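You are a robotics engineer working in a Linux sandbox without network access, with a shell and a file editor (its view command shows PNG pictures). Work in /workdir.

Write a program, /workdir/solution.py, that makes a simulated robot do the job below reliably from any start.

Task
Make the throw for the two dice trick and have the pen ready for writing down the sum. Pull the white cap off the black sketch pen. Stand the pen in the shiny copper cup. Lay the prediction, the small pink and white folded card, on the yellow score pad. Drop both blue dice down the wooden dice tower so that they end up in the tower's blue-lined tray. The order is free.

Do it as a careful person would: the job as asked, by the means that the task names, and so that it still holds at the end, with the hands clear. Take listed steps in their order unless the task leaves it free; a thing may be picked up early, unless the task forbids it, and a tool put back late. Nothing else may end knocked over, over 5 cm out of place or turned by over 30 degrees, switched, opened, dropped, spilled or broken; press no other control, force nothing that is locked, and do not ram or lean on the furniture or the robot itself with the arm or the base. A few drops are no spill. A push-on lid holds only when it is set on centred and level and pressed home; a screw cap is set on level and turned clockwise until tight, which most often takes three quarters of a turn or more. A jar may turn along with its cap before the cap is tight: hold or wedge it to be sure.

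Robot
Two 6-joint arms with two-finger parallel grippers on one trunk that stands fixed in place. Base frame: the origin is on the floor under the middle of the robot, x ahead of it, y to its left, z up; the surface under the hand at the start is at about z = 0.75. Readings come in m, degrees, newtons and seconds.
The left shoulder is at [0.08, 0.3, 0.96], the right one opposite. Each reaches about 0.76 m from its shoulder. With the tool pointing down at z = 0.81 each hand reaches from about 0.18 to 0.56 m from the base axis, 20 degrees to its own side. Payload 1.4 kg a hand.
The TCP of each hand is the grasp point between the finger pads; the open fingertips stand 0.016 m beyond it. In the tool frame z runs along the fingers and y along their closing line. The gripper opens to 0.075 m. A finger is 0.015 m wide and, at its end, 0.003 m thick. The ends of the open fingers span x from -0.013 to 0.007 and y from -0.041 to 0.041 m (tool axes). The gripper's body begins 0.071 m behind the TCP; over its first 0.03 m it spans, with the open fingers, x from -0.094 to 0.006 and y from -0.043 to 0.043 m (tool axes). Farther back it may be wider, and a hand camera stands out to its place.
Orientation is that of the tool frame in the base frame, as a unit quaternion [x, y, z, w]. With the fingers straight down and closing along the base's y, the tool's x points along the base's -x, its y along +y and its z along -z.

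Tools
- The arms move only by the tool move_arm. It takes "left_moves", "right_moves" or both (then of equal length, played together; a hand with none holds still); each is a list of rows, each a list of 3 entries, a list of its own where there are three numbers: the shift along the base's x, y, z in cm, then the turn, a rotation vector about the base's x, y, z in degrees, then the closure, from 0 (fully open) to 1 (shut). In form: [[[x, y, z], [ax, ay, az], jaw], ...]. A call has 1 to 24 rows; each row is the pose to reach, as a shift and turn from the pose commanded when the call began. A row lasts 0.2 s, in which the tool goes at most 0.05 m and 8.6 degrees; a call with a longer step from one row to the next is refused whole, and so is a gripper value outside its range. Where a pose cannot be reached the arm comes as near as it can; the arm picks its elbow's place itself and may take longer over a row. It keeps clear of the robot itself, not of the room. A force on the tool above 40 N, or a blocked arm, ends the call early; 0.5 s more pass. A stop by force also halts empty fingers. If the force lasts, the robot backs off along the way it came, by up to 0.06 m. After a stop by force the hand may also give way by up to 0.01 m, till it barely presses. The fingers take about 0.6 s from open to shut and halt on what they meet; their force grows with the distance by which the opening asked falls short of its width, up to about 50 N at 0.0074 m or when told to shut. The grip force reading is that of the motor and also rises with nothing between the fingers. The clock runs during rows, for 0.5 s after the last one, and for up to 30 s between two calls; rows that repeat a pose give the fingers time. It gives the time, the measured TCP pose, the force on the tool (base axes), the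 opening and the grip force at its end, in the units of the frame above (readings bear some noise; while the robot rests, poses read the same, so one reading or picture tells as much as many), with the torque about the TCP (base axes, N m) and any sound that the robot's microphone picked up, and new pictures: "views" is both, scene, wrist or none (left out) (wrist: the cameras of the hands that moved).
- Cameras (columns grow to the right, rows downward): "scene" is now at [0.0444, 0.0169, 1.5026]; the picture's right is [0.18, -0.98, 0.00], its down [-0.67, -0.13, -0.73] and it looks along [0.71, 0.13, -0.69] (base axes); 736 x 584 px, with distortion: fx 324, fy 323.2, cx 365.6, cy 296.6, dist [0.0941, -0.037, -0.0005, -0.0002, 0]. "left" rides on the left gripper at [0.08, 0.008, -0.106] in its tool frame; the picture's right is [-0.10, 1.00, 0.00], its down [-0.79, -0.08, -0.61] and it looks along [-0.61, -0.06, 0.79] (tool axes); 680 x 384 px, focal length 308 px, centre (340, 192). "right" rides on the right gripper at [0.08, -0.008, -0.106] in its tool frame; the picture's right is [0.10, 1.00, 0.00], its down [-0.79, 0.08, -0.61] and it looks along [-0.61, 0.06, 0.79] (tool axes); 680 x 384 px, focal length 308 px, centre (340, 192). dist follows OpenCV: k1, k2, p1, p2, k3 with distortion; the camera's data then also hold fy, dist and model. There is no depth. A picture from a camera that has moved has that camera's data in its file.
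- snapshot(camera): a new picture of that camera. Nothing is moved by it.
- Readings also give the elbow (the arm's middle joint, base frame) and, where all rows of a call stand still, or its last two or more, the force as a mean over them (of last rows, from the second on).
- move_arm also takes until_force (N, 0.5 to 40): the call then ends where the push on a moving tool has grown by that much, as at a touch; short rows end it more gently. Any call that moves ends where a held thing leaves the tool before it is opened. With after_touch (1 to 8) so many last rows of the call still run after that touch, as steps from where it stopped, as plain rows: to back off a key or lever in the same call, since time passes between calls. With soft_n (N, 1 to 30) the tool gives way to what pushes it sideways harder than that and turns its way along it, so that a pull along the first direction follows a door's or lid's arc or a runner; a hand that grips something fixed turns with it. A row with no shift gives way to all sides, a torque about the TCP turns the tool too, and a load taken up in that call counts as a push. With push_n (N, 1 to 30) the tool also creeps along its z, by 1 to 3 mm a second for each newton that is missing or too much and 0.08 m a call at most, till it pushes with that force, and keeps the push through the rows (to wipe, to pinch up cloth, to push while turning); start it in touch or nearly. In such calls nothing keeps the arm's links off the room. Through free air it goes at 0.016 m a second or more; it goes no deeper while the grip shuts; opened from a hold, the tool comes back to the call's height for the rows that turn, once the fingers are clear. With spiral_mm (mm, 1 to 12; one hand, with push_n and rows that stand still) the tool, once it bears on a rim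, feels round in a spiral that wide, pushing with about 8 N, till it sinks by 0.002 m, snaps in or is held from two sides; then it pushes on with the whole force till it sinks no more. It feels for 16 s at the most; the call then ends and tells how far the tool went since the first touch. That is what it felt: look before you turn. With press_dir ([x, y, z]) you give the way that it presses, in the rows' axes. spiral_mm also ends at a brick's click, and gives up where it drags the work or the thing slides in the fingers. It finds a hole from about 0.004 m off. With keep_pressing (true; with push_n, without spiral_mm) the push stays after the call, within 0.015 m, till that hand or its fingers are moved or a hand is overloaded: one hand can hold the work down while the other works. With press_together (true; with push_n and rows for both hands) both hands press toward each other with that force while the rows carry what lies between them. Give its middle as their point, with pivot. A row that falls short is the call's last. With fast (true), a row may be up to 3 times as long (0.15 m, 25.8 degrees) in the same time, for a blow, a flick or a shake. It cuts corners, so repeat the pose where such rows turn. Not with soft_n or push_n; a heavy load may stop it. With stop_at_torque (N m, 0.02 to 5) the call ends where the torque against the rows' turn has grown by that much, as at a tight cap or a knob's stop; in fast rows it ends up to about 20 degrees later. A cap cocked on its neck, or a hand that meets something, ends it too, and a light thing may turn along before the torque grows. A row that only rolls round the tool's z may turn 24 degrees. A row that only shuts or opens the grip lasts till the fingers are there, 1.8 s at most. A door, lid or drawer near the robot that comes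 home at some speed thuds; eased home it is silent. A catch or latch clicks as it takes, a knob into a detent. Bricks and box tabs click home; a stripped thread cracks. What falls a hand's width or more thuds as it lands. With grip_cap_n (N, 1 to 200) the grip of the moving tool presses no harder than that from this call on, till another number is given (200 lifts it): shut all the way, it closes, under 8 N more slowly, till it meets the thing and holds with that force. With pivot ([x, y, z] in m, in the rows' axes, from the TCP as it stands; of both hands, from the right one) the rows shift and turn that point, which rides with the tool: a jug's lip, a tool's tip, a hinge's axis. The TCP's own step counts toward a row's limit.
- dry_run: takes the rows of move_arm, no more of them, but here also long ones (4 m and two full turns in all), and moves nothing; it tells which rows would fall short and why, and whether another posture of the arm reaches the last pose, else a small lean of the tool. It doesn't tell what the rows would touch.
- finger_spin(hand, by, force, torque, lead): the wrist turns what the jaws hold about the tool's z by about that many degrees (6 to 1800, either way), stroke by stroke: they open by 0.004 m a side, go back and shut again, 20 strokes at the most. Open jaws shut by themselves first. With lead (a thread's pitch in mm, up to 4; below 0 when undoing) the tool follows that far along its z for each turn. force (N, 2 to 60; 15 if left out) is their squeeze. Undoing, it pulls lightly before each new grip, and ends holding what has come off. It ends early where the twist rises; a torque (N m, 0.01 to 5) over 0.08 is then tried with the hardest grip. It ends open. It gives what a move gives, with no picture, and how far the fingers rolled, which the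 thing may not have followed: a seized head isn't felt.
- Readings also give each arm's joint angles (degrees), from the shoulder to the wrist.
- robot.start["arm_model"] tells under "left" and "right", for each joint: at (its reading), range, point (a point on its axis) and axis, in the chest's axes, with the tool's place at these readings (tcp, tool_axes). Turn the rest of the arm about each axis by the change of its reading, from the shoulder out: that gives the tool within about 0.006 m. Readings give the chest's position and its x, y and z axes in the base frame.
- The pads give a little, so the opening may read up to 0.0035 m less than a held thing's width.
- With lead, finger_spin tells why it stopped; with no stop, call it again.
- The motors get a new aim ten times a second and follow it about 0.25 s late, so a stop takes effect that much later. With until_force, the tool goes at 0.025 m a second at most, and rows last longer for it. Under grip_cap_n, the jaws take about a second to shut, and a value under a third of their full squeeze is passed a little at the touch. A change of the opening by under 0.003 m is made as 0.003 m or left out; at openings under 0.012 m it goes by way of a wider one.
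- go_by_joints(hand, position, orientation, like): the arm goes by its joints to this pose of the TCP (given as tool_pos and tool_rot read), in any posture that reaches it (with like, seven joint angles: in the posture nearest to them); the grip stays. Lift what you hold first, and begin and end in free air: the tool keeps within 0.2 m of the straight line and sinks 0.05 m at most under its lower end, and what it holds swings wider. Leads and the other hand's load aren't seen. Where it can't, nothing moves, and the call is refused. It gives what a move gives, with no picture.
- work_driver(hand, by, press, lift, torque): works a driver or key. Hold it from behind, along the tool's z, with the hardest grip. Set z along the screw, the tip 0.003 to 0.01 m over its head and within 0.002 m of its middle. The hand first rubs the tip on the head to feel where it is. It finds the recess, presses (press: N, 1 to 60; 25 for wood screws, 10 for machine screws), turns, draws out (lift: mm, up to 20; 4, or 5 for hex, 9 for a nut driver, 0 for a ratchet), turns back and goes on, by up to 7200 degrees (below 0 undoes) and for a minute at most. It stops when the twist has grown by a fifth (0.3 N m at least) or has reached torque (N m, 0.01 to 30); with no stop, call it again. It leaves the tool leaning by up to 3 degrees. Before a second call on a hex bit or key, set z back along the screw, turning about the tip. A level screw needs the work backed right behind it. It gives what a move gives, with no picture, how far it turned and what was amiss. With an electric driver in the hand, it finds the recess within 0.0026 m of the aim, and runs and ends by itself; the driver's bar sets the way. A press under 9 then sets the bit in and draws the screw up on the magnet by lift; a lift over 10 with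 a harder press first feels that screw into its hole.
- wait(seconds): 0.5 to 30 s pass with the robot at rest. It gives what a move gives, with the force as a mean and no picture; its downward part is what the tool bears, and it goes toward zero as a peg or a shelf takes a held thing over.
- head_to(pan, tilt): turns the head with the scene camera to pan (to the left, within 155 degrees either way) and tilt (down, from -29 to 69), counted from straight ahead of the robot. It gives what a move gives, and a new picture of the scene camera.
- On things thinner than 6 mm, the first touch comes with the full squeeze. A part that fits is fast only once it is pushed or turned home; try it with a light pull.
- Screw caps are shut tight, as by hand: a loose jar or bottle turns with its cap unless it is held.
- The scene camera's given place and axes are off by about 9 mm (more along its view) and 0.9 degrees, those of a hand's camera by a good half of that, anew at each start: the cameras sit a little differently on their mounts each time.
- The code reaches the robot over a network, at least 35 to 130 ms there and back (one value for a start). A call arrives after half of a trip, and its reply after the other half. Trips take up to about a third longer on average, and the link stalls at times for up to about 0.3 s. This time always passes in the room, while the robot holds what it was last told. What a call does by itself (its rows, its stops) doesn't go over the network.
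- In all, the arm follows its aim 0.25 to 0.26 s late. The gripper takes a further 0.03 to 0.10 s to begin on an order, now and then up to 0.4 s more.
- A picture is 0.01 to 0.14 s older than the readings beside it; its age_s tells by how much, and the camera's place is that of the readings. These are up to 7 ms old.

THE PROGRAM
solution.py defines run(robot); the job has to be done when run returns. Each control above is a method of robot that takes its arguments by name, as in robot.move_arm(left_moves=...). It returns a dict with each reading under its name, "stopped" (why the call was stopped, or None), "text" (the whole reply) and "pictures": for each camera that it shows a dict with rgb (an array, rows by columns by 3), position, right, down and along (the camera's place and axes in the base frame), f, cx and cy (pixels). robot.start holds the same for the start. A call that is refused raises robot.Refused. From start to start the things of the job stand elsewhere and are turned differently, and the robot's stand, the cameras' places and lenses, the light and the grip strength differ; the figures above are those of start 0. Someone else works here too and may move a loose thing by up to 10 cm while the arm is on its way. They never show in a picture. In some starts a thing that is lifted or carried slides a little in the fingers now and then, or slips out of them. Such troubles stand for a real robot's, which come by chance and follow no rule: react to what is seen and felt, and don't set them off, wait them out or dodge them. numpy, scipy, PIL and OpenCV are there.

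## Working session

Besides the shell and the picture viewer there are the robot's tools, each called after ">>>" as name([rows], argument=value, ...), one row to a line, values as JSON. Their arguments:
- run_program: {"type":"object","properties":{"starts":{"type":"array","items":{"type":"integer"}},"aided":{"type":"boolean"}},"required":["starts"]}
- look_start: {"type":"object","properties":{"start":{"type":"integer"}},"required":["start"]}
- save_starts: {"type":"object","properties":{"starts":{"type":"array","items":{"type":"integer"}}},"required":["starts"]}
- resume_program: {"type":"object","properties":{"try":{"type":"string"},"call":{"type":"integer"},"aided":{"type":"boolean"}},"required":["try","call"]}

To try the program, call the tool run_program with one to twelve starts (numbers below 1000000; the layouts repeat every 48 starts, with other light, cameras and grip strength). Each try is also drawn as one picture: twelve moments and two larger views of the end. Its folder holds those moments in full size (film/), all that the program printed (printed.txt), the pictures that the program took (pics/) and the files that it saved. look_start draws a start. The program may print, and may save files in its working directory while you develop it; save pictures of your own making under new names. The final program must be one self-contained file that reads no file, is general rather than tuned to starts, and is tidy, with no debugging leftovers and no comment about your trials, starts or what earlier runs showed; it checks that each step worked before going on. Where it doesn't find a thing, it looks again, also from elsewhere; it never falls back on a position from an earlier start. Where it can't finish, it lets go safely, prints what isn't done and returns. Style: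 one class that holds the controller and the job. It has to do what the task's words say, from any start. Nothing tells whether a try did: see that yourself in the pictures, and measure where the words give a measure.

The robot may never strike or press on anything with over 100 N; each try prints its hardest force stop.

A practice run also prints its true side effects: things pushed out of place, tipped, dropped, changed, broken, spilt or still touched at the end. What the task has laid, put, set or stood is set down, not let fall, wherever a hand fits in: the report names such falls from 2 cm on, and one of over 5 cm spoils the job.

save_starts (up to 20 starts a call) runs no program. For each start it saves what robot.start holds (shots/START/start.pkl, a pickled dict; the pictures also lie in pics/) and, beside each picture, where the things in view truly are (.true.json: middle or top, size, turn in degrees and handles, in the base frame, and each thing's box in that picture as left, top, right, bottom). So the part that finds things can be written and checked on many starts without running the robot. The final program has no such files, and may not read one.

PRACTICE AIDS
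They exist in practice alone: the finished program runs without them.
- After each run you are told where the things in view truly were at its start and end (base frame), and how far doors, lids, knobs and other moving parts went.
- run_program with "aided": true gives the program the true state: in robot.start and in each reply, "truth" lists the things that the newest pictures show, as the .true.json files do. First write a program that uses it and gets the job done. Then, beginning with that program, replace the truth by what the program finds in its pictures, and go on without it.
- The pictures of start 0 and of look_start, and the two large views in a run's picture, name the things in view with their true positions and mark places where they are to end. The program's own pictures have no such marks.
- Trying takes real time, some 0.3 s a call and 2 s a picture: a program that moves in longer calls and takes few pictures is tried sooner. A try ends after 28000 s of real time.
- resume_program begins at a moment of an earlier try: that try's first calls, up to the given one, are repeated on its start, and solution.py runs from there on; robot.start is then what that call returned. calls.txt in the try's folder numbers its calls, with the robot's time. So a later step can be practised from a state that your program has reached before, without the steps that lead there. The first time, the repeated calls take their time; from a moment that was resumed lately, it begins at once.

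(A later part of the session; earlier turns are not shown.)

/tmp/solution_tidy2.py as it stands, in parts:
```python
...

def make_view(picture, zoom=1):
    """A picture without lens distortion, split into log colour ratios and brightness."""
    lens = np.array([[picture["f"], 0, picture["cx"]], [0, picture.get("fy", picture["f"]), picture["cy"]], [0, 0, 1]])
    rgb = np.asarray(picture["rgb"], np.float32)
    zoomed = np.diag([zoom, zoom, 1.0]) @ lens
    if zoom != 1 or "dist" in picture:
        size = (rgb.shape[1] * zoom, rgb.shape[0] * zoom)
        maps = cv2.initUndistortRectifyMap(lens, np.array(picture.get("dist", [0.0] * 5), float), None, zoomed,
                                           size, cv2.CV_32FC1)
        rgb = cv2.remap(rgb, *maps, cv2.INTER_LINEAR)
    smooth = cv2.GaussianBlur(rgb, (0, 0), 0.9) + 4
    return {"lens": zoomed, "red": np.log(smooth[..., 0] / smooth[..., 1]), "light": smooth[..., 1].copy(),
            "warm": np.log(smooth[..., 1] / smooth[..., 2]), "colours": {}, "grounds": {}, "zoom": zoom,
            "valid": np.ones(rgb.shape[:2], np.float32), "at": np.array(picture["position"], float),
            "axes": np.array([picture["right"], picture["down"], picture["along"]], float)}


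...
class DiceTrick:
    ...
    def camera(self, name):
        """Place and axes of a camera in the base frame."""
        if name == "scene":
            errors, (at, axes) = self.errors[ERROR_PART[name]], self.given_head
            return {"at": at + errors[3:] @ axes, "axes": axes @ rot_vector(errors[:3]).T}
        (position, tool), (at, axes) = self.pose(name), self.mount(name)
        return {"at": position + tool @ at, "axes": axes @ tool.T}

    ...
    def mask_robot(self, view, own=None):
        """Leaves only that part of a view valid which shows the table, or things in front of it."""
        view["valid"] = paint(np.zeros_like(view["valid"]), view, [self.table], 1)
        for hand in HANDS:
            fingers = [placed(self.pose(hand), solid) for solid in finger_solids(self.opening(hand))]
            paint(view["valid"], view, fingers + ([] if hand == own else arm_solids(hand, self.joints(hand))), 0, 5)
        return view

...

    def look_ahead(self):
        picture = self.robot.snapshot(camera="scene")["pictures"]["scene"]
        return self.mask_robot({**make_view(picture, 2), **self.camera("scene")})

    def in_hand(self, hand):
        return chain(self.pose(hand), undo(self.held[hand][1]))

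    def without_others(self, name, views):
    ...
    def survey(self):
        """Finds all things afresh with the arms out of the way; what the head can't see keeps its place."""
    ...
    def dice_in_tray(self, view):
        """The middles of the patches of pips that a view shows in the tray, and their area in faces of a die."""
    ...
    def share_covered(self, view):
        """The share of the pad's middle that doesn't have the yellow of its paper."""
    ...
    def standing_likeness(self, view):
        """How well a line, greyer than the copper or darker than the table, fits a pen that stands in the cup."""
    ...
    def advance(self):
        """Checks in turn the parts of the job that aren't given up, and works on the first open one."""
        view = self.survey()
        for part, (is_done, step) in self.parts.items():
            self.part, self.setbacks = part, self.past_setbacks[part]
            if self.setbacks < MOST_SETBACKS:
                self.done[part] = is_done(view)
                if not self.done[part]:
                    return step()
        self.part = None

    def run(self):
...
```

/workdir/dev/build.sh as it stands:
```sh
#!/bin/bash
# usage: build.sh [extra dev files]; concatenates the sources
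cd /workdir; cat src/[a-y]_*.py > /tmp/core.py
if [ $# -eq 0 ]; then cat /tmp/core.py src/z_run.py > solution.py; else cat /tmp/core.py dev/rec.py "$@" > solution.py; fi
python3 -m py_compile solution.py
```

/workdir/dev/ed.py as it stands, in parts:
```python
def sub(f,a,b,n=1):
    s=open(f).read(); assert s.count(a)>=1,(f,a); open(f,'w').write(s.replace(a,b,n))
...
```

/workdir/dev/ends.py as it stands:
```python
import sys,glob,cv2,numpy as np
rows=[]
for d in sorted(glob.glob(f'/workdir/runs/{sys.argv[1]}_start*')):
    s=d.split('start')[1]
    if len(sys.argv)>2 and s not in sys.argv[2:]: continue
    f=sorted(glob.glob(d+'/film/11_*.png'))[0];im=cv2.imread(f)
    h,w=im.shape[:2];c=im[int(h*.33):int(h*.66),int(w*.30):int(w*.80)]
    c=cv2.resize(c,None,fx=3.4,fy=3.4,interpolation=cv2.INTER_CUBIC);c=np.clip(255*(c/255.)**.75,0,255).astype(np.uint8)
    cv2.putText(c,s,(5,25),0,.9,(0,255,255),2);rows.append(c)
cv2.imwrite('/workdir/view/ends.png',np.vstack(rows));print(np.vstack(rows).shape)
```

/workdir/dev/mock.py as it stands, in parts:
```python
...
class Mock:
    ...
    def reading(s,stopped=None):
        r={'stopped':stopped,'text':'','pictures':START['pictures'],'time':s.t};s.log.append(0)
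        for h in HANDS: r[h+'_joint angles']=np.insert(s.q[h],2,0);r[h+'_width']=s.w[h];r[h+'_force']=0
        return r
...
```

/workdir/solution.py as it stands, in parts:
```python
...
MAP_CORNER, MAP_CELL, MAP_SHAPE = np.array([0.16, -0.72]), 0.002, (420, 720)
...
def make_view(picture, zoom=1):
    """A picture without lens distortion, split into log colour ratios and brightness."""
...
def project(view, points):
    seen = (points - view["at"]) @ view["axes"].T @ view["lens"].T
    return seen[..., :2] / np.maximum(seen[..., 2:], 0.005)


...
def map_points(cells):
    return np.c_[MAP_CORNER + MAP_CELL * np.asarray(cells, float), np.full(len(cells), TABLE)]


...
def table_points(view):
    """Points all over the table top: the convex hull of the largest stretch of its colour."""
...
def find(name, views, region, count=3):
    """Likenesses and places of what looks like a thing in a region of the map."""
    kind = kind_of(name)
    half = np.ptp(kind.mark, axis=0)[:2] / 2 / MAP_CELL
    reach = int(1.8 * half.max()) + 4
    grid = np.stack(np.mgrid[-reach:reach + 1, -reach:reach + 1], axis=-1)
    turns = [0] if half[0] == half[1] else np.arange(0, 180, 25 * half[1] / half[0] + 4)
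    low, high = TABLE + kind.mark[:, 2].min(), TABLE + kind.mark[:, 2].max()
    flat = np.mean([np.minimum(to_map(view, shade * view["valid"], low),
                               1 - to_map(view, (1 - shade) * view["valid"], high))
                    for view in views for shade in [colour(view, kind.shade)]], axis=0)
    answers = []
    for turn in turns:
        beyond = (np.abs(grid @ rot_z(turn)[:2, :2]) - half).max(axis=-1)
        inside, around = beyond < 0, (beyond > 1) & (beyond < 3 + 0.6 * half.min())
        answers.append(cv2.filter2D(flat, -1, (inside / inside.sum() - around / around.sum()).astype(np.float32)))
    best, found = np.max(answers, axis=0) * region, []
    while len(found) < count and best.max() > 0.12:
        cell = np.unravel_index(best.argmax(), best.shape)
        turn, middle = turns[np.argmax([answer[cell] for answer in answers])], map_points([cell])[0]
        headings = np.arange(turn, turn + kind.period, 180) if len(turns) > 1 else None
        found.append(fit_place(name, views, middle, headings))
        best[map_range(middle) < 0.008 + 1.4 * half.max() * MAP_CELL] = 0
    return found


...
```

View /workdir/view/a.png

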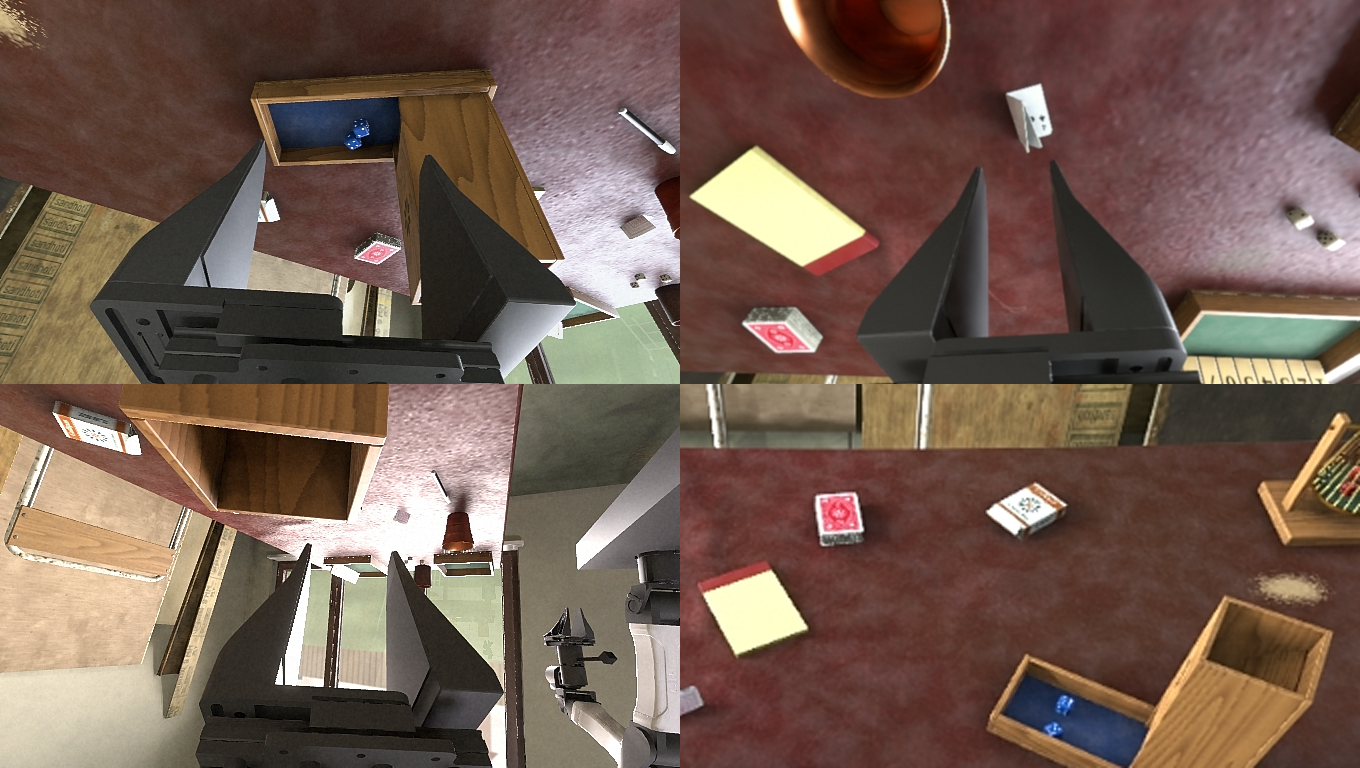

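```bash
cd /workdir; python3 - <<'E'
import json,glob,numpy as np,cv2
exec(open('/workdir/solution.py').read())
rows=[]
for d in sorted(glob.glob('runs/05[0-8]_*'))[::2]:
    f=sorted(glob.glob(d+'/pics/*_scene.png'))
    if len(f)<3: continue
    f=f[1];j=json.load(open(f[:-4]+'.json'));p={**j,'rgb':cv2.imread(f)[...,::-1]}
    try: v=make_view(p,2)
    except Exception as e: print(j);raise
    t=table_points(v);px=project(v,t);print(d[5:],v['valid'].shape,px.min(0).round(),px.max(0).round())
E
```

```text
050_start35 (1168, 1472) [ 78. 390.] [1428.  846.]
050_start37 (1168, 1472) [168. 384.] [1428.  792.]
050_start39 (1168, 1472) [ 84. 360.] [1428.  798.]
050_start41 (1168, 1472) [132. 396.] [1428.  804.]
050_start43 (1168, 1472) [222. 360.] [1428.  750.]
053_start24001 (1168, 1472) [126. 378.] [1428.  792.]
053_start24031 (1168, 1472) [138. 378.] [1428.  792.]
054_start24011 (1168, 1472) [132. 396.] [1404.  810.]
054_start24029 (1168, 1472) [246. 378.] [1386.  738.]
054_start24044 (1168, 1472) [138. 318.] [1428.  774.]
054_start24071 (1168, 1472) [252. 384.] [1398.  750.]
055_start28802 (1168, 1472) [180. 366.] [1428.  786.]
055_start28808 (1168, 1472) [228. 384.] [1410.  786.]
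055_start28825 (1168, 1472) [ 48. 348.] [1428.  804.]
055_start28839 (1168, 1472) [102. 354.] [1428.  822.]
056_start28815 (1168, 1472) [ 42. 366.] [1428.  870.]
057_start28803 (1168, 1472) [ 36. 336.] [1428.  810.]
057_start28810 (1168, 1472) [ 36. 360.] [1428.  870.]
057_start28814 (1168, 1472) [168. 384.] [1392.  780.]
057_start28817 (1168, 1472) [132. 384.] [1392.  774.]
058_start33619 (1168, 1472) [ 42. 384.] [1428.  858.]
058_start33621 (1168, 1472) [ 90. 342.] [1428.  762.]
058_start33623 (1168, 1472) [ 42. 330.] [1428.  762.]
058_start33625 (1168, 1472) [ 60. 342.] [1428.  810.]
058_start33627 (1168, 1472) [186. 390.] [1428.  840.]
```

View /workdir/runs/058_start33623/pics/141_scene.png

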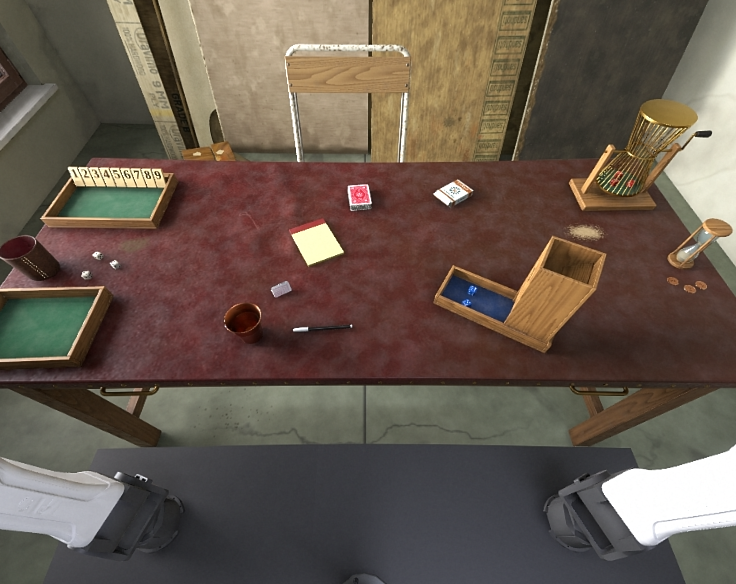

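```bash
cd /workdir; cat dev/ed.py; python3 - <<'E'
exec(open('/workdir/dev/ed.py').read())
sub(C,'''def make_view(picture, zoom=1):
    """A picture without lens distortion, split into log colour ratios and brightness."""''','''def make_view(picture, zoom=1, rows=None):
    """A picture, or some of its zoomed rows, without distortion and split into log colour ratios and brightness."""''')
sub(C,'''    zoomed = np.diag([zoom, zoom, 1.0]) @ lens
    if zoom != 1 or "dist" in picture:
        size = (rgb.shape[1] * zoom, rgb.shape[0] * zoom)
        maps = cv2.initUndistortRectifyMap(lens, np.array(picture.get("dist", [0.0] * 5), float), None, zoomed,
                                           size, cv2.CV_32FC1)
''','''    rows = rows or range(zoom * len(rgb))
    zoomed = np.array([[zoom, 0, 0], [0, zoom, -rows[0]], [0, 0, 1]]) @ lens
    if zoom != 1 or "dist" in picture:
        maps = cv2.initUndistortRectifyMap(lens, np.array(picture.get("dist", [0.0] * 5), float), None, zoomed,
                                           (zoom * rgb.shape[1], len(rows)), cv2.CV_32FC1)
''')
sub(E,'''    def look_ahead(self):
        picture = self.robot.snapshot(camera="scene")["pictures"]["scene"]
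        return self.mask_robot({**make_view(picture, 2), **self.camera("scene")})
''','''    def look_ahead(self):
        """The head's view, cut down to the rows round the table to save memory and time."""
        picture = self.robot.snapshot(camera="scene")["pictures"]["scene"]
        on_table = project(self.backdrop, self.table)[:, 1].astype(int) // 8 * 8
        rows = range(max(on_table.min() - 40, 0), min(on_table.max() + 48, len(self.backdrop["valid"])))
        return self.mask_robot({**make_view(picture, 2, rows), **self.camera("scene")})
''')
sub(G,'''                if not self.done[part]:
                    return step()
''','''                if not self.done[part]:
                    del view
                    return step()
''')
E
dev/build.sh; awk 'length>120' solution.py
cat > dev/t_crop.py <<'E'
import json,glob,sys,time,pickle,resource
def load(path):
    g={};exec(open(path).read(),g);return g
import numpy as np,cv2
mods={k:load(p) for k,p in (('old','/tmp/solution_tidy2.py'),('new','/workdir/solution.py')) if k in sys.argv[1]}
S=pickle.load(open('/workdir/shots/1/start.pkl','rb'))
def pic(f): return {**json.load(open(f[:-4]+'.json')),'rgb':cv2.imread(f)[...,::-1]}
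for d in sorted(glob.glob('/workdir/runs/058_*'))[:int(sys.argv[2])]:
    fs=sorted(glob.glob(d+'/pics/*_scene.png'));out={}
    for k,g in mods.items():
        class R:
            start=S
            def snapshot(s,camera): return {'pictures':{'scene':s.p}}
        r=R();t=g['DiceTrick'](r);t.reading=dict(S)
        for h in('left','right'): t.reading[h+'_joint angles']=np.insert(g['PARKED'],2,0)
        t.backdrop=g['make_view'](pic(fs[1]),2);t.given_head=t.backdrop['at'],t.backdrop['axes'];t.table=g['table_points'](t.backdrop)
        r.p=pic(fs[2]);t0=time.process_time();t.survey();P=dict(t.places);dt=time.process_time()-t0
        r.p=pic(fs[-1]);t.capped=False;v=t.survey();ex=(t.dice_in_tray(v)[1],t.share_covered(v),t.standing_likeness(v));del v
        out[k]=(P,dt,np.round(ex,3),t.clutter.sum())
    if len(out)==2:
        a,b=out['old'],out['new'];print(d[-5:],set(a[0])==set(b[0]),len(a[0]),max(np.abs(a[0][n][0]-b[0][n][0]).max() for n in a[0]).round(4),f'{a[1]:.1f} {b[1]:.1f}',a[2],b[2],a[3],b[3])
print('peak MB',resource.getrusage(0).ru_maxrss//1024)
E
python3 dev/t_crop.py oldnew 10; python3 dev/t_crop.py old 2; python3 dev/t_crop.py new 2
```

```text
def sub(f,a,b,n=1):
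    s=open(f).read(); assert s.count(a)>=1,(f,a); open(f,'w').write(s.replace(a,b,n))
def swap(f,a,b,new):
    s=open(f).read();i=s.index(a);j=s.index(b,i+1) if b else len(s);open(f,'w').write(s[:i]+new+s[j:])
A,B,C,D,E,F,G=['/workdir/src/'+x for x in 'a_head.py b_geom.py c_vision.py d_things.py e_core.py f_motion.py g_skills.py'.split()]
33618 True 7 0.0 8.2 7.5 [2.691 0.231 1.   ] [2.691 0.231 1.   ] 18476 18476
33619 True 7 0.0 7.8 7.9 [2.93  0.225 1.   ] [2.93  0.225 1.   ] 16449 16449
peak MB 387
peak MB 320Traceback (most recent call last):
  File "/workdir/dev/t_crop.py", line 18, in <module>
    r.p=pic(fs[-1]);t.capped=False;v=t.survey();ex=(t.dice_in_tray(v)[1],t.share_covered(v),t.standing_likeness(v));del v
                                                    ~~~~~~~~~~~~~~^^^
  File "<string>", line 1588, in dice_in_tray
KeyError: 'tower'
```

```bash
cd /workdir; python3 - <<'E'
exec(open('/workdir/dev/ed.py').read())
sub(D,'''    answers = []
    for turn in turns:''','''    best, best_turn = np.zeros((2, *MAP_SHAPE))
    for turn in turns:''')
sub(D,'''        answers.append(cv2.filter2D(flat, -1, (inside / inside.sum() - around / around.sum()).astype(np.float32)))
    best, found = np.max(answers, axis=0) * region, []
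''','''        answer = cv2.filter2D(flat, -1, (inside / inside.sum() - around / around.sum()).astype(np.float32)) * region
        best, best_turn = np.maximum(answer, best), np.where(answer > best, turn, best_turn)
    found = []
''')
sub(D,'''turn, middle = turns[np.argmax([answer[cell] for answer in answers])], map_points([cell])[0]''','''turn, middle = best_turn[cell], map_points([cell])[0]''')
E
dev/build.sh; awk 'length>120' solution.py; python3 dev/t_crop.py new 1; python3 dev/t_crop.py oldnew 5; (setsid dev/mon.sh >/dev/null 2>&1 &)
```

```text
peak MB 224
33618 True 7 0.0 7.5 6.0 [2.691 0.231 1.   ] [2.691 0.231 1.   ] 18476 18476
33619 True 7 0.0 6.7 7.1 [2.93  0.225 1.   ] [2.93  0.225 1.   ] 16449 16449
33621 True 7 0.0 7.7 7.7 [1.735 0.187 1.   ] [1.735 0.187 1.   ] 22353 22353
33622 True 7 0.0 7.3 7.7 [2.893 0.123 0.944] [2.893 0.123 0.944] 20042 20042
33623 True 7 0.0 8.8 9.0 [1.633 0.183 1.   ] [1.633 0.183 1.   ] 17701 17701
peak MB 605
```

>>> run_program(starts=[33628,33629,33630,33631,33632,33633,33634,33635,33636,33668])

```text
start 33628: the program ran to its end; ended at 456 s after 180 calls; force stops 0; side effects: none; picture: runs/059_start33628/film.png
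truly, at the start (base frame, m): black sketch pen middle [0.345, 0.094, 0.755], turned -85.0 degrees; copper cup top [0.39, 0.27, 0.754], turned -180.0 degrees; folded card middle [0.494, 0.327, 0.75], turned -157.0 degrees; score pad middle [0.543, 0.175, 0.754], turned -78.0 degrees; blue die middle [0.479, -0.011, 0.759], turned -14.0 degrees; dice tower middle [0.524, -0.315, 0.865], turned -166.0 degrees; blue die middle [0.592, 0.024, 0.759], turned 3.0 degrees; conjuring cup middle [0.39, 0.27, 0.79], turned -180.0 degrees; folded card leaf middle [0.492, 0.334, 0.764], turned to 0.3 degrees (shut -50.0, open 120.0); pen cap middle [0.34, 0.151, 0.755], turned -85.0 degrees; dice drawer middle [0.429, 0.55, 0.643], slid to 0.0 (shut 0.0, open 0.3); paper drawer middle [0.429, -0.55, 0.643], slid to 0.0 (shut 0.0, open 0.3); white die middle [0.535, 0.645, 0.758], turned -40.0 degrees
truly, at the end (base frame, m): black sketch pen middle [0.39, 0.272, 0.818], turned 101.0 degrees; folded card middle [0.517, 0.178, 0.758], turned 60.0 degrees; score pad middle [0.543, 0.175, 0.754], turned -78.0 degrees; blue die middle [0.517, -0.249, 0.765], turned 107.0 degrees; dice tower middle [0.524, -0.315, 0.865], turned -165.0 degrees; blue die middle [0.525, -0.27, 0.765], turned 80.0 degrees; dice tray middle [0.345, 0.735, 0.769], turned -88.0 degrees; paper drawer middle [0.429, -0.55, 0.643], slid to 0.0 (shut 0.0, open 0.3); conjuring cup middle [0.39, 0.27, 0.79], turned 180.0 degrees; dice drawer middle [0.429, 0.55, 0.643], slid to 0.0 (shut 0.0, open 0.3); coin middle [0.46, -0.8, 0.751], turned -90.0 degrees; white die middle [0.5, 0.7, 0.758], turned -78.0 degrees; coin middle [0.485, -0.772, 0.751], turned -10.0 degrees
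truly, parts that move: folded card leaf turns from -50 (shut) to 120 (open) degrees: 0.3 at the start, -0.5 to 1.1 on the way, 1.1 at the end; dice drawer slides from 0 (shut) to 300 (open) mm: 0 at the start, 0 to 0 on the way, 0 at the end; paper drawer slides from 0 (shut) to 300 (open) mm: 0 at the start, 0 to 0 on the way, 0 at the end; card box tongue turns from 0 (shut) to 95 (open) degrees: -7 at the start, -7 to -7 on the way, -7 at the end; card box flap turns from 0 (shut) to 90 (open) degrees: 37 at the start, 37 to 37 on the way, 37 at the end; card box right tab turns from 90 (shut) to 95 (open) degrees: 80 at the start, 80 to 80 on the way, 80 at the end; number nine tile turns from 0 (shut) to 118 (open) degrees: -0 at the start, -0 to -0 on the way, -0 at the end; dice cage turns from 0 (shut) to 180 (open) degrees: 0 at the start, 0 to 0 on the way, 0 at the end
Done: both dice down the tower, into its tray
Done: the tower in its place
Done: the card on the pad
Done: the cap off the pen and the pen in the cup

start 33629: the program ran to its end; ended at 923 s after 347 calls; force stops 0; side effects: none; picture: runs/059_start33629/film.png
truly, at the start (base frame, m): black sketch pen middle [0.445, 0.094, 0.755], turned -85.0 degrees; copper cup top [0.402, 0.299, 0.754], turned 113.0 degrees; folded card middle [0.546, 0.222, 0.75], turned 10.0 degrees; score pad middle [0.634, 0.082, 0.754], turned 73.0 degrees; blue die middle [0.523, -0.151, 0.759], turned -65.0 degrees; dice tower middle [0.691, -0.284, 0.865], turned -17.0 degrees; blue die middle [0.703, -0.082, 0.759], turned 173.0 degrees; conjuring cup middle [0.402, 0.299, 0.79], turned 113.0 degrees; pen cap middle [0.44, 0.151, 0.755], turned -85.0 degrees; folded card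 leaf middle [0.548, 0.215, 0.764], turned to 0.3 degrees (shut -50.0, open 120.0); paper drawer middle [0.529, -0.55, 0.643], slid to 0.0 (shut 0.0, open 0.3); dice drawer middle [0.529, 0.55, 0.643], slid to 0.0 (shut 0.0, open 0.3); white die middle [0.635, 0.645, 0.758], turned -40.0 degrees
truly, at the end (base frame, m): black sketch pen middle [0.385, 0.28, 0.815], turned 104.0 degrees; copper cup top [0.402, 0.299, 0.754], turned 113.0 degrees; folded card middle [0.677, 0.086, 0.758], turned 9.0 degrees; score pad middle [0.634, 0.082, 0.754], turned 73.0 degrees; blue die middle [0.711, -0.321, 0.765], turned -158.0 degrees; dice tower middle [0.691, -0.268, 0.865], turned -15.0 degrees; blue die middle [0.683, -0.315, 0.765], turned -91.0 degrees; dice tray middle [0.445, 0.735, 0.769], turned -88.0 degrees; conjuring cup middle [0.402, 0.299, 0.79], turned 113.0 degrees
truly, parts that move: folded card leaf turns from -50 (shut) to 120 (open) degrees: 0.3 at the start, -3.2 to 0.8 on the way, -3.2 at the end; paper drawer slides from 0 (shut) to 300 (open) mm: 0 at the start, 0 to 0 on the way, 0 at the end; dice drawer slides from 0 (shut) to 300 (open) mm: 0 at the start, 0 to 0 on the way, 0 at the end; card box right tab turns from 90 (shut) to 95 (open) degrees: 80 at the start, 80 to 80 on the way, 80 at the end; card box flap turns from 0 (shut) to 90 (open) degrees: 37 at the start, 37 to 37 on the way, 37 at the end; card box tongue turns from 0 (shut) to 95 (open) degrees: -7 at the start, -7 to -7 on the way, -7 at the end; number nine tile turns from 0 (shut) to 118 (open) degrees: -0 at the start, -0 to -0 on the way, -0 at the end; number eight tile turns from 0 (shut) to 118 (open) degrees: -0 at the start, -0 to -0 on the way, -0 at the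 end
Setback: the left arm was stopped: stopped in row 13 (left hand): the held thing left the tool; the commanded pose is now the measured one
Setback: the card is not where it was seen
Setback: the card is not where it was seen
Setback: the card is nowhere to be seen
Done: both dice down the tower, into its tray
Done: the tower in its place
NOT done: the card on the pad
Done: the cap off the pen and the pen in the cup

start 33630: the program ran to its end; ended at 443 s after 184 calls; force stops 0; side effects: none; picture: runs/059_start33630/film.png
truly, at the start (base frame, m): black sketch pen middle [0.395, 0.094, 0.755], turned -85.0 degrees; folded card middle [0.427, 0.328, 0.75], turned 128.0 degrees; score pad middle [0.651, 0.184, 0.754], turned -150.0 degrees; blue die middle [0.431, -0.02, 0.759], turned 73.0 degrees; dice tower middle [0.667, -0.298, 0.865], turned -150.0 degrees; blue die middle [0.608, -0.052, 0.759], turned -45.0 degrees; conjuring cup middle [0.339, 0.315, 0.79], turned 176.0 degrees; folded card leaf middle [0.433, 0.333, 0.764], turned to 0.3 degrees (shut -50.0, open 120.0); pen cap middle [0.39, 0.151, 0.755], turned -85.0 degrees; paper drawer middle [0.479, -0.55, 0.643], slid to 0.0 (shut 0.0, open 0.3); dice drawer middle [0.479, 0.55, 0.643], slid to 0.0 (shut 0.0, open 0.3); white die middle [0.585, 0.645, 0.758], turned -40.0 degrees
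truly, at the end (base frame, m): black sketch pen middle [0.336, 0.314, 0.818], turned -99.0 degrees; folded card middle [0.649, 0.177, 0.758], turned -167.0 degrees; score pad middle [0.651, 0.185, 0.754], turned -150.0 degrees; blue die middle [0.708, -0.297, 0.765], turned 31.0 degrees; dice tower middle [0.667, -0.298, 0.865], turned -150.0 degrees; blue die middle [0.631, -0.226, 0.765], turned -91.0 degrees; conjuring cup middle [0.339, 0.315, 0.79], turned 176.0 degrees; dice tray middle [0.395, 0.735, 0.769], turned -88.0 degrees; paper drawer middle [0.479, -0.55, 0.643], slid to 0.0 (shut 0.0, open 0.3)
truly, parts that move: folded card leaf turns from -50 (shut) to 120 (open) degrees: 0.3 at the start, 0.3 to 3.6 on the way, 0.8 at the end; paper drawer slides from 0 (shut) to 300 (open) mm: 0 at the start, 0 to 0 on the way, 0 at the end; dice drawer slides from 0 (shut) to 300 (open) mm: 0 at the start, 0 to 0 on the way, 0 at the end; card box tongue turns from 0 (shut) to 95 (open) degrees: -7 at the start, -7 to -7 on the way, -7 at the end; card box flap turns from 0 (shut) to 90 (open) degrees: 37 at the start, 37 to 37 on the way, 37 at the end; dice cage turns from 0 (shut) to 180 (open) degrees: 0 at the start, 0 to 0 on the way, 0 at the end; number nine tile turns from 0 (shut) to 118 (open) degrees: -0 at the start, -0 to -0 on the way, -0 at the end; number eight tile turns from 0 (shut) to 118 (open) degrees: -0 at the start, -0 to -0 on the way, -0 at the end
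Done: both dice down the tower, into its tray
Done: the tower in its place
Done: the card on the pad
Done: the cap off the pen and the pen in the cup

start 33631: the program ran to its end; ended at 741 s after 307 calls; force stops 0; side effects: none; picture: runs/059_start33631/film.png
truly, at the start (base frame, m): black sketch pen middle [0.395, 0.044, 0.755], turned -85.0 degrees; folded card middle [0.502, 0.285, 0.75], turned 42.0 degrees; score pad middle [0.595, 0.157, 0.754], turned -85.0 degrees; blue die middle [0.519, -0.141, 0.759], turned -136.0 degrees; dice tower middle [0.641, -0.325, 0.865], turned 69.0 degrees; blue die middle [0.662, -0.037, 0.759], turned -177.0 degrees; conjuring cup middle [0.416, 0.213, 0.79], turned 168.0 degrees; folded card leaf middle [0.507, 0.279, 0.764], turned to 0.3 degrees (shut -50.0, open 120.0); pen cap middle [0.39, 0.101, 0.755], turned -85.0 degrees; dice drawer middle [0.479, 0.5, 0.643], slid to 0.0 (shut 0.0, open 0.3); white die middle [0.585, 0.595, 0.758], turned -40.0 degrees; white die middle [0.55, 0.65, 0.758], turned -78.0 degrees; dice tray middle [0.395, 0.685, 0.769], turned -88.0 degrees; white die middle [0.615, 0.65, 0.758], turned -110.0 degrees
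truly, at the end (base frame, m): black sketch pen middle [0.417, 0.218, 0.818], turned -122.0 degrees; folded card middle [0.58, 0.168, 0.758], turned -20.0 degrees; score pad middle [0.595, 0.157, 0.754], turned -85.0 degrees; dice tower middle [0.638, -0.327, 0.865], turned 69.0 degrees; dice tray middle [0.395, 0.685, 0.769], turned -88.0 degrees; white die middle [0.55, 0.65, 0.758], turned -78.0 degrees; dice drawer middle [0.479, 0.5, 0.643], slid to 0.0 (shut 0.0, open 0.3); conjuring cup middle [0.416, 0.213, 0.79], turned 168.0 degrees
truly, parts that move: folded card leaf turns from -50 (shut) to 120 (open) degrees: 0.3 at the start, -1 to 0.7 on the way, 0.7 at the end; dice drawer slides from 0 (shut) to 300 (open) mm: 0 at the start, 0 to 0 on the way, 0 at the end; card box tongue turns from 0 (shut) to 95 (open) degrees: -7 at the start, -7 to -7 on the way, -7 at the end; card box flap turns from 0 (shut) to 90 (open) degrees: 37 at the start, 37 to 37 on the way, 37 at the end; paper drawer slides from 0 (shut) to 300 (open) mm: 0 at the start, 0 to 0 on the way, 0 at the end; number nine tile turns from 0 (shut) to 118 (open) degrees: -0 at the start, -0 to -0 on the way, -0 at the end; number eight tile turns from 0 (shut) to 118 (open) degrees: -0 at the start, -0 to -0 on the way, -0 at the end; number seven tile turns from 0 (shut) to 118 (open) degrees: -0 at the start, -0 to -0 on the way, -0 at the end
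Setback: the left arm was stopped: out of reach
Setback: the second die is not where it was seen
Setback: the right arm was stopped: out of reach
Setback: the card has been moved
Done: both dice down the tower, into its tray
Done: the tower in its place
Done: the card on the pad
Done: the cap off the pen and the pen in the cup

start 33632: the program ran to its end; ended at 588 s after 232 calls; force stops 0; side effects: none; picture: runs/059_start33632/film.png
truly, at the start (base frame, m): black sketch pen middle [0.445, 0.044, 0.755], turned -85.0 degrees; folded card middle [0.532, 0.221, 0.75], turned -132.0 degrees; score pad middle [0.733, 0.046, 0.754], turned 157.0 degrees; blue die middle [0.559, -0.046, 0.759], turned 8.0 degrees; dice tower middle [0.691, -0.302, 0.865], turned -10.0 degrees; blue die middle [0.602, -0.085, 0.759], turned -108.0 degrees; conjuring cup middle [0.373, 0.177, 0.79], turned 76.0 degrees; folded card leaf middle [0.527, 0.226, 0.764], turned to 0.3 degrees (shut -50.0, open 120.0); pen cap middle [0.44, 0.101, 0.755], turned -85.0 degrees; dice drawer middle [0.529, 0.5, 0.643], slid to 0.0 (shut 0.0, open 0.3); white die middle [0.635, 0.595, 0.758], turned -40.0 degrees; paper drawer middle [0.529, -0.6, 0.643], slid to 0.0 (shut 0.0, open 0.3); dice tray middle [0.445, 0.685, 0.769], turned -88.0 degrees; white die middle [0.6, 0.65, 0.758], turned -78.0 degrees
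truly, at the end (base frame, m): black sketch pen middle [0.357, 0.158, 0.814], turned 82.0 degrees; copper cup top [0.373, 0.177, 0.754], turned 76.0 degrees; folded card middle [0.718, 0.062, 0.758], turned 147.0 degrees; score pad middle [0.733, 0.046, 0.754], turned 157.0 degrees; blue die middle [0.646, -0.398, 0.765], turned -93.0 degrees; dice tower middle [0.684, -0.293, 0.865], turned -9.0 degrees; blue die middle [0.651, -0.359, 0.765], turned 72.0 degrees; dice tray middle [0.445, 0.685, 0.769], turned -88.0 degrees
truly, parts that move: folded card leaf turns from -50 (shut) to 120 (open) degrees: 0.3 at the start, -1.7 to 1 on the way, 0.5 at the end; dice drawer slides from 0 (shut) to 300 (open) mm: 0 at the start, 0 to 0 on the way, 0 at the end; paper drawer slides from 0 (shut) to 300 (open) mm: 0 at the start, 0 to 0 on the way, 0 at the end; card box tongue turns from 0 (shut) to 95 (open) degrees: -7 at the start, -7 to -7 on the way, -7 at the end; card box flap turns from 0 (shut) to 90 (open) degrees: 37 at the start, 37 to 37 on the way, 37 at the end; number nine tile turns from 0 (shut) to 118 (open) degrees: -0 at the start, -0 to -0 on the way, -0 at the end; number eight tile turns from 0 (shut) to 118 (open) degrees: -0 at the start, -0 to -0 on the way, -0 at the end
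Done: both dice down the tower, into its tray
Done: the tower in its place
Done: the card on the pad
Done: the cap off the pen and the pen in the cup

start 33633: the program ran to its end; ended at 377 s after 166 calls; force stops 0; side effects: none; picture: runs/059_start33633/film.png
truly, at the start (base frame, m): black sketch pen middle [0.395, 0.094, 0.755], turned -85.0 degrees; copper cup top [0.433, 0.342, 0.754], turned -25.0 degrees; folded card middle [0.484, 0.195, 0.75], turned 89.0 degrees; score pad middle [0.699, 0.12, 0.754], turned 175.0 degrees; blue die middle [0.406, -0.017, 0.759], turned -82.0 degrees; dice tower middle [0.603, -0.317, 0.865], turned -56.0 degrees; blue die middle [0.699, -0.086, 0.759], turned -148.0 degrees; conjuring cup middle [0.433, 0.342, 0.79], turned -25.0 degrees; folded card leaf middle [0.491, 0.195, 0.764], turned to 0.3 degrees (shut -50.0, open 120.0); pen cap middle [0.39, 0.151, 0.755], turned -85.0 degrees; dice drawer middle [0.479, 0.55, 0.643], slid to 0.0 (shut 0.0, open 0.3); paper drawer middle [0.479, -0.55, 0.643], slid to 0.0 (shut 0.0, open 0.3); white die middle [0.585, 0.645, 0.758], turned -40.0 degrees
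truly, at the end (base frame, m): black sketch pen middle [0.432, 0.343, 0.818], turned -102.0 degrees; copper cup top [0.433, 0.342, 0.754], turned -25.0 degrees; folded card middle [0.699, 0.122, 0.758], turned 144.0 degrees; score pad middle [0.699, 0.12, 0.754], turned 175.0 degrees; blue die middle [0.504, -0.354, 0.765], turned -110.0 degrees; dice tower middle [0.603, -0.317, 0.865], turned -56.0 degrees; blue die middle [0.53, -0.392, 0.765], turned 56.0 degrees; dice tray middle [0.395, 0.735, 0.769], turned -88.0 degrees; conjuring cup middle [0.433, 0.342, 0.79], turned -25.0 degrees; dice drawer middle [0.479, 0.55, 0.643], slid to 0.0 (shut 0.0, open 0.3)
truly, parts that move: folded card leaf turns from -50 (shut) to 120 (open) degrees: 0.3 at the start, -2.6 to 1.5 on the way, 0.8 at the end; dice drawer slides from 0 (shut) to 300 (open) mm: 0 at the start, 0 to 0 on the way, 0 at the end; paper drawer slides from 0 (shut) to 300 (open) mm: 0 at the start, 0 to 0 on the way, 0 at the end; card box tongue turns from 0 (shut) to 95 (open) degrees: -7 at the start, -7 to -7 on the way, -7 at the end; card box flap turns from 0 (shut) to 90 (open) degrees: 37 at the start, 37 to 37 on the way, 37 at the end
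Done: both dice down the tower, into its tray
Done: the tower in its place
Done: the card on the pad
Done: the cap off the pen and the pen in the cup

start 33634: the program ran to its end; ended at 529 s after 219 calls; force stops 0; side effects: none; picture: runs/059_start33634/film.png
truly, at the start (base frame, m): black sketch pen middle [0.395, 0.144, 0.755], turned -85.0 degrees; copper cup top [0.403, 0.304, 0.754], turned 165.0 degrees; score pad middle [0.56, 0.149, 0.754], turned 88.0 degrees; blue die middle [0.485, 0.047, 0.759], turned 7.0 degrees; dice tower middle [0.536, -0.179, 0.865], turned -11.0 degrees; blue die middle [0.674, 0.083, 0.759], turned 49.0 degrees; conjuring cup middle [0.403, 0.304, 0.79], turned 165.0 degrees; folded card leaf middle [0.489, 0.36, 0.764], turned to 0.3 degrees (shut -50.0, open 120.0); pen cap middle [0.39, 0.201, 0.755], turned -85.0 degrees; paper drawer middle [0.479, -0.5, 0.643], slid to 0.0 (shut 0.0, open 0.3)
truly, at the end (base frame, m): black sketch pen middle [0.415, 0.326, 0.815], turned -121.0 degrees; folded card middle [0.58, 0.158, 0.758], turned -20.0 degrees; score pad middle [0.56, 0.149, 0.754], turned 88.0 degrees; blue die middle [0.49, -0.223, 0.765], turned -106.0 degrees; dice tower middle [0.536, -0.179, 0.865], turned -11.0 degrees; blue die middle [0.521, -0.273, 0.765], turned -96.0 degrees; conjuring cup middle [0.403, 0.304, 0.79], turned 165.0 degrees; dice tray middle [0.395, 0.785, 0.769], turned -88.0 degrees; dice drawer middle [0.479, 0.6, 0.643], slid to 0.0 (shut 0.0, open 0.3); paper drawer middle [0.479, -0.5, 0.643], slid to 0.0 (shut 0.0, open 0.3); coin middle [0.51, -0.75, 0.751], turned -90.0 degrees
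truly, parts that move: folded card leaf turns from -50 (shut) to 120 (open) degrees: 0.3 at the start, -0.3 to 0.6 on the way, 0.5 at the end; paper drawer slides from 0 (shut) to 300 (open) mm: 0 at the start, 0 to 0 on the way, 0 at the end; dice drawer slides from 0 (shut) to 300 (open) mm: 0 at the start, 0 to 0 on the way, 0 at the end; card box tongue turns from 0 (shut) to 95 (open) degrees: -7 at the start, -7 to -7 on the way, -7 at the end; card box flap turns from 0 (shut) to 90 (open) degrees: 37 at the start, 37 to 37 on the way, 37 at the end
Setback: the cap hasn't come off in the hand
Done: both dice down the tower, into its tray
Done: the tower in its place
Done: the card on the pad
Done: the cap off the pen and the pen in the cup

start 33635: the program ran to its end; ended at 459 s after 185 calls; force stops 0; side effects: none; picture: runs/059_start33635/film.png
truly, at the start (base frame, m): black sketch pen middle [0.345, 0.094, 0.755], turned -85.0 degrees; folded card middle [0.498, 0.217, 0.75], turned 8.0 degrees; score pad middle [0.616, 0.15, 0.754], turned 153.0 degrees; blue die middle [0.456, 0.039, 0.759], turned -22.0 degrees; dice tower middle [0.607, -0.296, 0.865], turned -171.0 degrees; blue die middle [0.566, 0.008, 0.759], turned -157.0 degrees; conjuring cup middle [0.32, 0.293, 0.79], turned 74.0 degrees; folded card leaf middle [0.499, 0.21, 0.764], turned to 0.3 degrees (shut -50.0, open 120.0); pen cap middle [0.34, 0.151, 0.755], turned -85.0 degrees; dice drawer middle [0.429, 0.55, 0.643], slid to 0.0 (shut 0.0, open 0.3); paper drawer middle [0.429, -0.55, 0.643], slid to 0.0 (shut 0.0, open 0.3); white die middle [0.535, 0.645, 0.758], turned -40.0 degrees; card box right tab middle [0.774, -0.256, 0.76],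 turned to 80.0 degrees (shut 90.0, open 95.0); card box tongue middle [0.794, -0.236, 0.769], turned to -7.0 degrees (shut 0.0, open 95.0); card box flap middle [0.793, -0.235, 0.758], turned to 37.0 degrees (shut 0.0, open 90.0); card box middle [0.824, -0.277, 0.76], turned -144.0 degrees
truly, at the end (base frame, m): black sketch pen middle [0.322, 0.295, 0.818], turned 100.0 degrees; folded card middle [0.622, 0.172, 0.758], turned 2.0 degrees; score pad middle [0.616, 0.15, 0.754], turned 153.0 degrees; blue die middle [0.634, -0.22, 0.765], turned -102.0 degrees; dice tower middle [0.607, -0.296, 0.865], turned -171.0 degrees; blue die middle [0.588, -0.197, 0.765], turned 7.0 degrees; dice tray middle [0.345, 0.735, 0.769], turned -88.0 degrees; conjuring cup middle [0.32, 0.293, 0.79], turned 74.0 degrees; paper drawer middle [0.429, -0.55, 0.643], slid to 0.0 (shut 0.0, open 0.3); dice drawer middle [0.429, 0.55, 0.643], slid to 0.0 (shut 0.0, open 0.3); white die middle [0.5, 0.7, 0.758], turned -78.0 degrees; coin middle [0.46, -0.8, 0.751], turned -90.0 degrees; coin middle [0.485, -0.772, 0.751], turned -10.0 degrees; white die middle [0.535, 0.645, 0.758], turned -40.0 degrees
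truly, parts that move: folded card leaf turns from -50 (shut) to 120 (open) degrees: 0.3 at the start, -1.6 to 0.8 on the way, 0.8 at the end; dice drawer slides from 0 (shut) to 300 (open) mm: 0 at the start, 0 to 0 on the way, 0 at the end; paper drawer slides from 0 (shut) to 300 (open) mm: 0 at the start, 0 to 0 on the way, 0 at the end; card box right tab turns from 90 (shut) to 95 (open) degrees: 80 at the start, 80 to 80 on the way, 80 at the end; card box tongue turns from 0 (shut) to 95 (open) degrees: -7 at the start, -7 to -7 on the way, -7 at the end; card box flap turns from 0 (shut) to 90 (open) degrees: 37 at the start, 37 to 37 on the way, 37 at the end; dice cage turns from 0 (shut) to 180 (open) degrees: 0 at the start, 0 to 0 on the way, 0 at the end; number nine tile turns from 0 (shut) to 118 (open) degrees: -0 at the start, -0 to -0 on the way, -0 at the end
Done: both dice down the tower, into its tray
Done: the tower in its place
Done: the card on the pad
Done: the cap off the pen and the pen in the cup

start 33636: the program ran to its end; ended at 522 s after 208 calls; force stops 0; side effects: none; picture: runs/059_start33636/film.png
truly, at the start (base frame, m): black sketch pen middle [0.445, 0.144, 0.755], turned -85.0 degrees; copper cup top [0.567, 0.345, 0.754], turned 157.0 degrees; folded card middle [0.501, 0.192, 0.75], turned -113.0 degrees; score pad middle [0.735, 0.12, 0.754], turned -56.0 degrees; blue die middle [0.502, -0.001, 0.759], turned 161.0 degrees; dice tower middle [0.683, -0.184, 0.865], turned -144.0 degrees; blue die middle [0.689, -0.015, 0.759], turned 23.0 degrees; pen cap middle [0.44, 0.201, 0.755], turned -85.0 degrees; folded card leaf middle [0.495, 0.195, 0.764], turned to 0.3 degrees (shut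 -50.0, open 120.0); conjuring cup middle [0.567, 0.345, 0.79], turned 157.0 degrees; paper drawer middle [0.529, -0.5, 0.643], slid to 0.0 (shut 0.0, open 0.3); dice drawer middle [0.529, 0.6, 0.643], slid to 0.0 (shut 0.0, open 0.3)
truly, at the end (base frame, m): black sketch pen middle [0.567, 0.349, 0.818], turned 120.0 degrees; copper cup top [0.567, 0.345, 0.754], turned 157.0 degrees; folded card middle [0.729, 0.104, 0.758], turned 163.0 degrees; score pad middle [0.735, 0.12, 0.754], turned -56.0 degrees; blue die middle [0.608, -0.113, 0.765], turned -55.0 degrees; dice tower middle [0.683, -0.184, 0.865], turned -144.0 degrees; blue die middle [0.647, -0.109, 0.765], turned -58.0 degrees; dice tray middle [0.445, 0.785, 0.769], turned -88.0 degrees
truly, parts that move: folded card leaf turns from -50 (shut) to 120 (open) degrees: 0.3 at the start, 0.2 to 4.5 on the way, 0.8 at the end; paper drawer slides from 0 (shut) to 300 (open) mm: 0 at the start, 0 to 0 on the way, 0 at the end; dice drawer slides from 0 (shut) to 300 (open) mm: 0 at the start, 0 to 0 on the way, 0 at the end; card box tongue turns from 0 (shut) to 95 (open) degrees: -7 at the start, -7 to -7 on the way, -7 at the end; card box flap turns from 0 (shut) to 90 (open) degrees: 37 at the start, 37 to 37 on the way, 37 at the end; number nine tile turns from 0 (shut) to 118 (open) degrees: -0 at the start, -0 to -0 on the way, -0 at the end; number eight tile turns from 0 (shut) to 118 (open) degrees: -0 at the start, -0 to -0 on the way, -0 at the end
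Done: both dice down the tower, into its tray
Done: the tower in its place
Done: the card on the pad
Done: the cap off the pen and the pen in the cup

start 33668: the program ran to its end; ended at 443 s after 186 calls; force stops 0; side effects: none; picture: runs/059_start33668/film.png
truly, at the start (base frame, m): black sketch pen middle [0.345, 0.144, 0.755], turned -85.0 degrees; copper cup top [0.275, 0.246, 0.754], turned 102.0 degrees; folded card middle [0.477, 0.399, 0.75], turned 174.0 degrees; score pad middle [0.58, 0.138, 0.754], turned -133.0 degrees; blue die middle [0.482, -0.067, 0.759], turned 178.0 degrees; dice tower middle [0.533, -0.295, 0.865], turned -138.0 degrees; blue die middle [0.676, 0.005, 0.759], turned -83.0 degrees; conjuring cup middle [0.275, 0.246, 0.79], turned 102.0 degrees; pen cap middle [0.34, 0.201, 0.755], turned -85.0 degrees; folded card leaf middle [0.478, 0.406, 0.764], turned to 0.3 degrees (shut -50.0, open 120.0); paper drawer middle [0.429, -0.5, 0.643], slid to 0.0 (shut 0.0, open 0.3); card box right tab middle [0.774, -0.206, 0.76], turned to 80.0 degrees (shut 90.0, open 95.0); card box tongue middle [0.794, -0.186, 0.769], turned to -7.0 degrees (shut 0.0, open 95.0); card box flap middle [0.793, -0.185, 0.758], turned to 37.0 degrees (shut 0.0, open 90.0)
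truly, at the end (base frame, m): black sketch pen middle [0.273, 0.247, 0.818], turned 99.0 degrees; copper cup top [0.275, 0.246, 0.754], turned 102.0 degrees; folded card middle [0.559, 0.143, 0.758], turned 100.0 degrees; score pad middle [0.58, 0.138, 0.754], turned -133.0 degrees; blue die middle [0.526, -0.306, 0.765], turned -46.0 degrees; dice tower middle [0.533, -0.295, 0.865], turned -138.0 degrees; blue die middle [0.516, -0.229, 0.765], turned 134.0 degrees; dice tray middle [0.345, 0.785, 0.769], turned -88.0 degrees; conjuring cup middle [0.275, 0.246, 0.79], turned 102.0 degrees; dice drawer middle [0.429, 0.6, 0.643], slid to 0.0 (shut 0.0, open 0.3); coin middle [0.46, -0.75, 0.751], turned -90.0 degrees; paper drawer middle [0.429, -0.5, 0.643], slid to 0.0 (shut 0.0, open 0.3); coin middle [0.485, -0.722, 0.751], turned -10.0 degrees; white die middle [0.5, 0.75, 0.758], turned -78.0 degrees; coin middle [0.472, -0.782, 0.751], turned -50.0 degrees; white die middle [0.535, 0.695, 0.758], turned -40.0 degrees
truly, parts that move: folded card leaf turns from -50 (shut) to 120 (open) degrees: 0.3 at the start, 0.3 to 4.5 on the way, 0.7 at the end; paper drawer slides from 0 (shut) to 300 (open) mm: 0 at the start, 0 to 0 on the way, 0 at the end; card box right tab turns from 90 (shut) to 95 (open) degrees: 80 at the start, 80 to 80 on the way, 80 at the end; card box tongue turns from 0 (shut) to 95 (open) degrees: -7 at the start, -7 to -7 on the way, -7 at the end; card box flap turns from 0 (shut) to 90 (open) degrees: 37 at the start, 37 to 37 on the way, 37 at the end; dice drawer slides from 0 (shut) to 300 (open) mm: 0 at the start, 0 to 0 on the way, 0 at the end; dice cage turns from 0 (shut) to 180 (open) degrees: 0 at the start, 0 to 0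 on the way, 0 at the end; number nine tile turns from 0 (shut) to 118 (open) degrees: -0 at the start, -0 to -0 on the way, -0 at the end
Done: both dice down the tower, into its tray
Done: the tower in its place
Done: the card on the pad
Done: the cap off the pen and the pen in the cup
```

```bash
cd /workdir; sort -k3 -n /tmp/mon.txt | head -3; pkill -f mon.sh; python3 dev/ends.py 059 33629 33631 33634; for s in 33629 33631 33634; do echo $s; ls runs/059_start$s/pics | grep png | sed 's/.png//;s/_scene/s/;s/_left/L/;s/_right/R/' | tr '\n' ' '; echo; done
```

```text
(1347, 1088, 3)
33629
000L 000R 000s 004s 005s 008L 010L 016R 018R 021s 026R 027s 033R 034s 044R 046s 049s 052R 053s 060L 061s 065L 066s 072L 073s 081L 082s 096s 100R 101s 105R 106s 115R 116s 118s 122R 123s 126R 127s 132R 133s 138R 146s 148R 149s 154L 155s 158L 159s 164L 165s 168L 169s 182s 185R 186s 190R 191s 200R 201s 203s 206R 207s 210R 211s 219R 220s 222s 224L 225s 228L 229s 232L 233s 244s 246L 248L 250L 252L 255L 256s 261s 263L 265L 267L 269L 271L 275R 278L 279s 284s 286L 288L 290L 292L 294L 298R 300R 302R 304R 309s 311L 312s 317R 318s 321R 322s 327R 330L 334R 337L 344L 351L 363L 364s 367L 368s 373s 376L 
33631
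000L 000R 000s 004s 005s 008L 010L 017R 019R 023s 027R 029s 033R 034s 046R 047s 050s 054R 055s 062L 064s 067L 068s 074L 075s 083L 084s 104s 106R 107s 112s 115R 117s 124L 125s 130L 131s 136L 137s 142L 143s 156L 163s 165L 166s 169L 170s 173L 174s 179L 180s 185L 186s 201s 204R 207R 208s 211R 212s 222R 223s 225s 227L 228s 231L 232s 237L 238s 244s 246L 247s 250L 251s 254L 255s 260L 261s 266L 267s 272s 274L 275s 280R 281s 285R 286s 291R 295L 303L 312L 323L 324s 329L 330s 336s 
33634
000L 000R 000s 004s 005s 008L 010L 017R 020R 023s 026L 027s 031L 032s 035L 036s 042L 044s 051L 052s 068s 071L 072s 075L 076s 081L 082s 088L 089s 093L 094s 108s 110L 112s 115L 116s 119L 120s 125L 126s 131L 132s 137s 139L 140s 146R 147s 150R 151s 156R 161L 176R 186s 189R 190s 193R 194s 197R 198s 203R 208L 214L 224L 234L 235s 240L 241s 247s sort: cannot read: /tmp/mon.txt: No such file or directory
```

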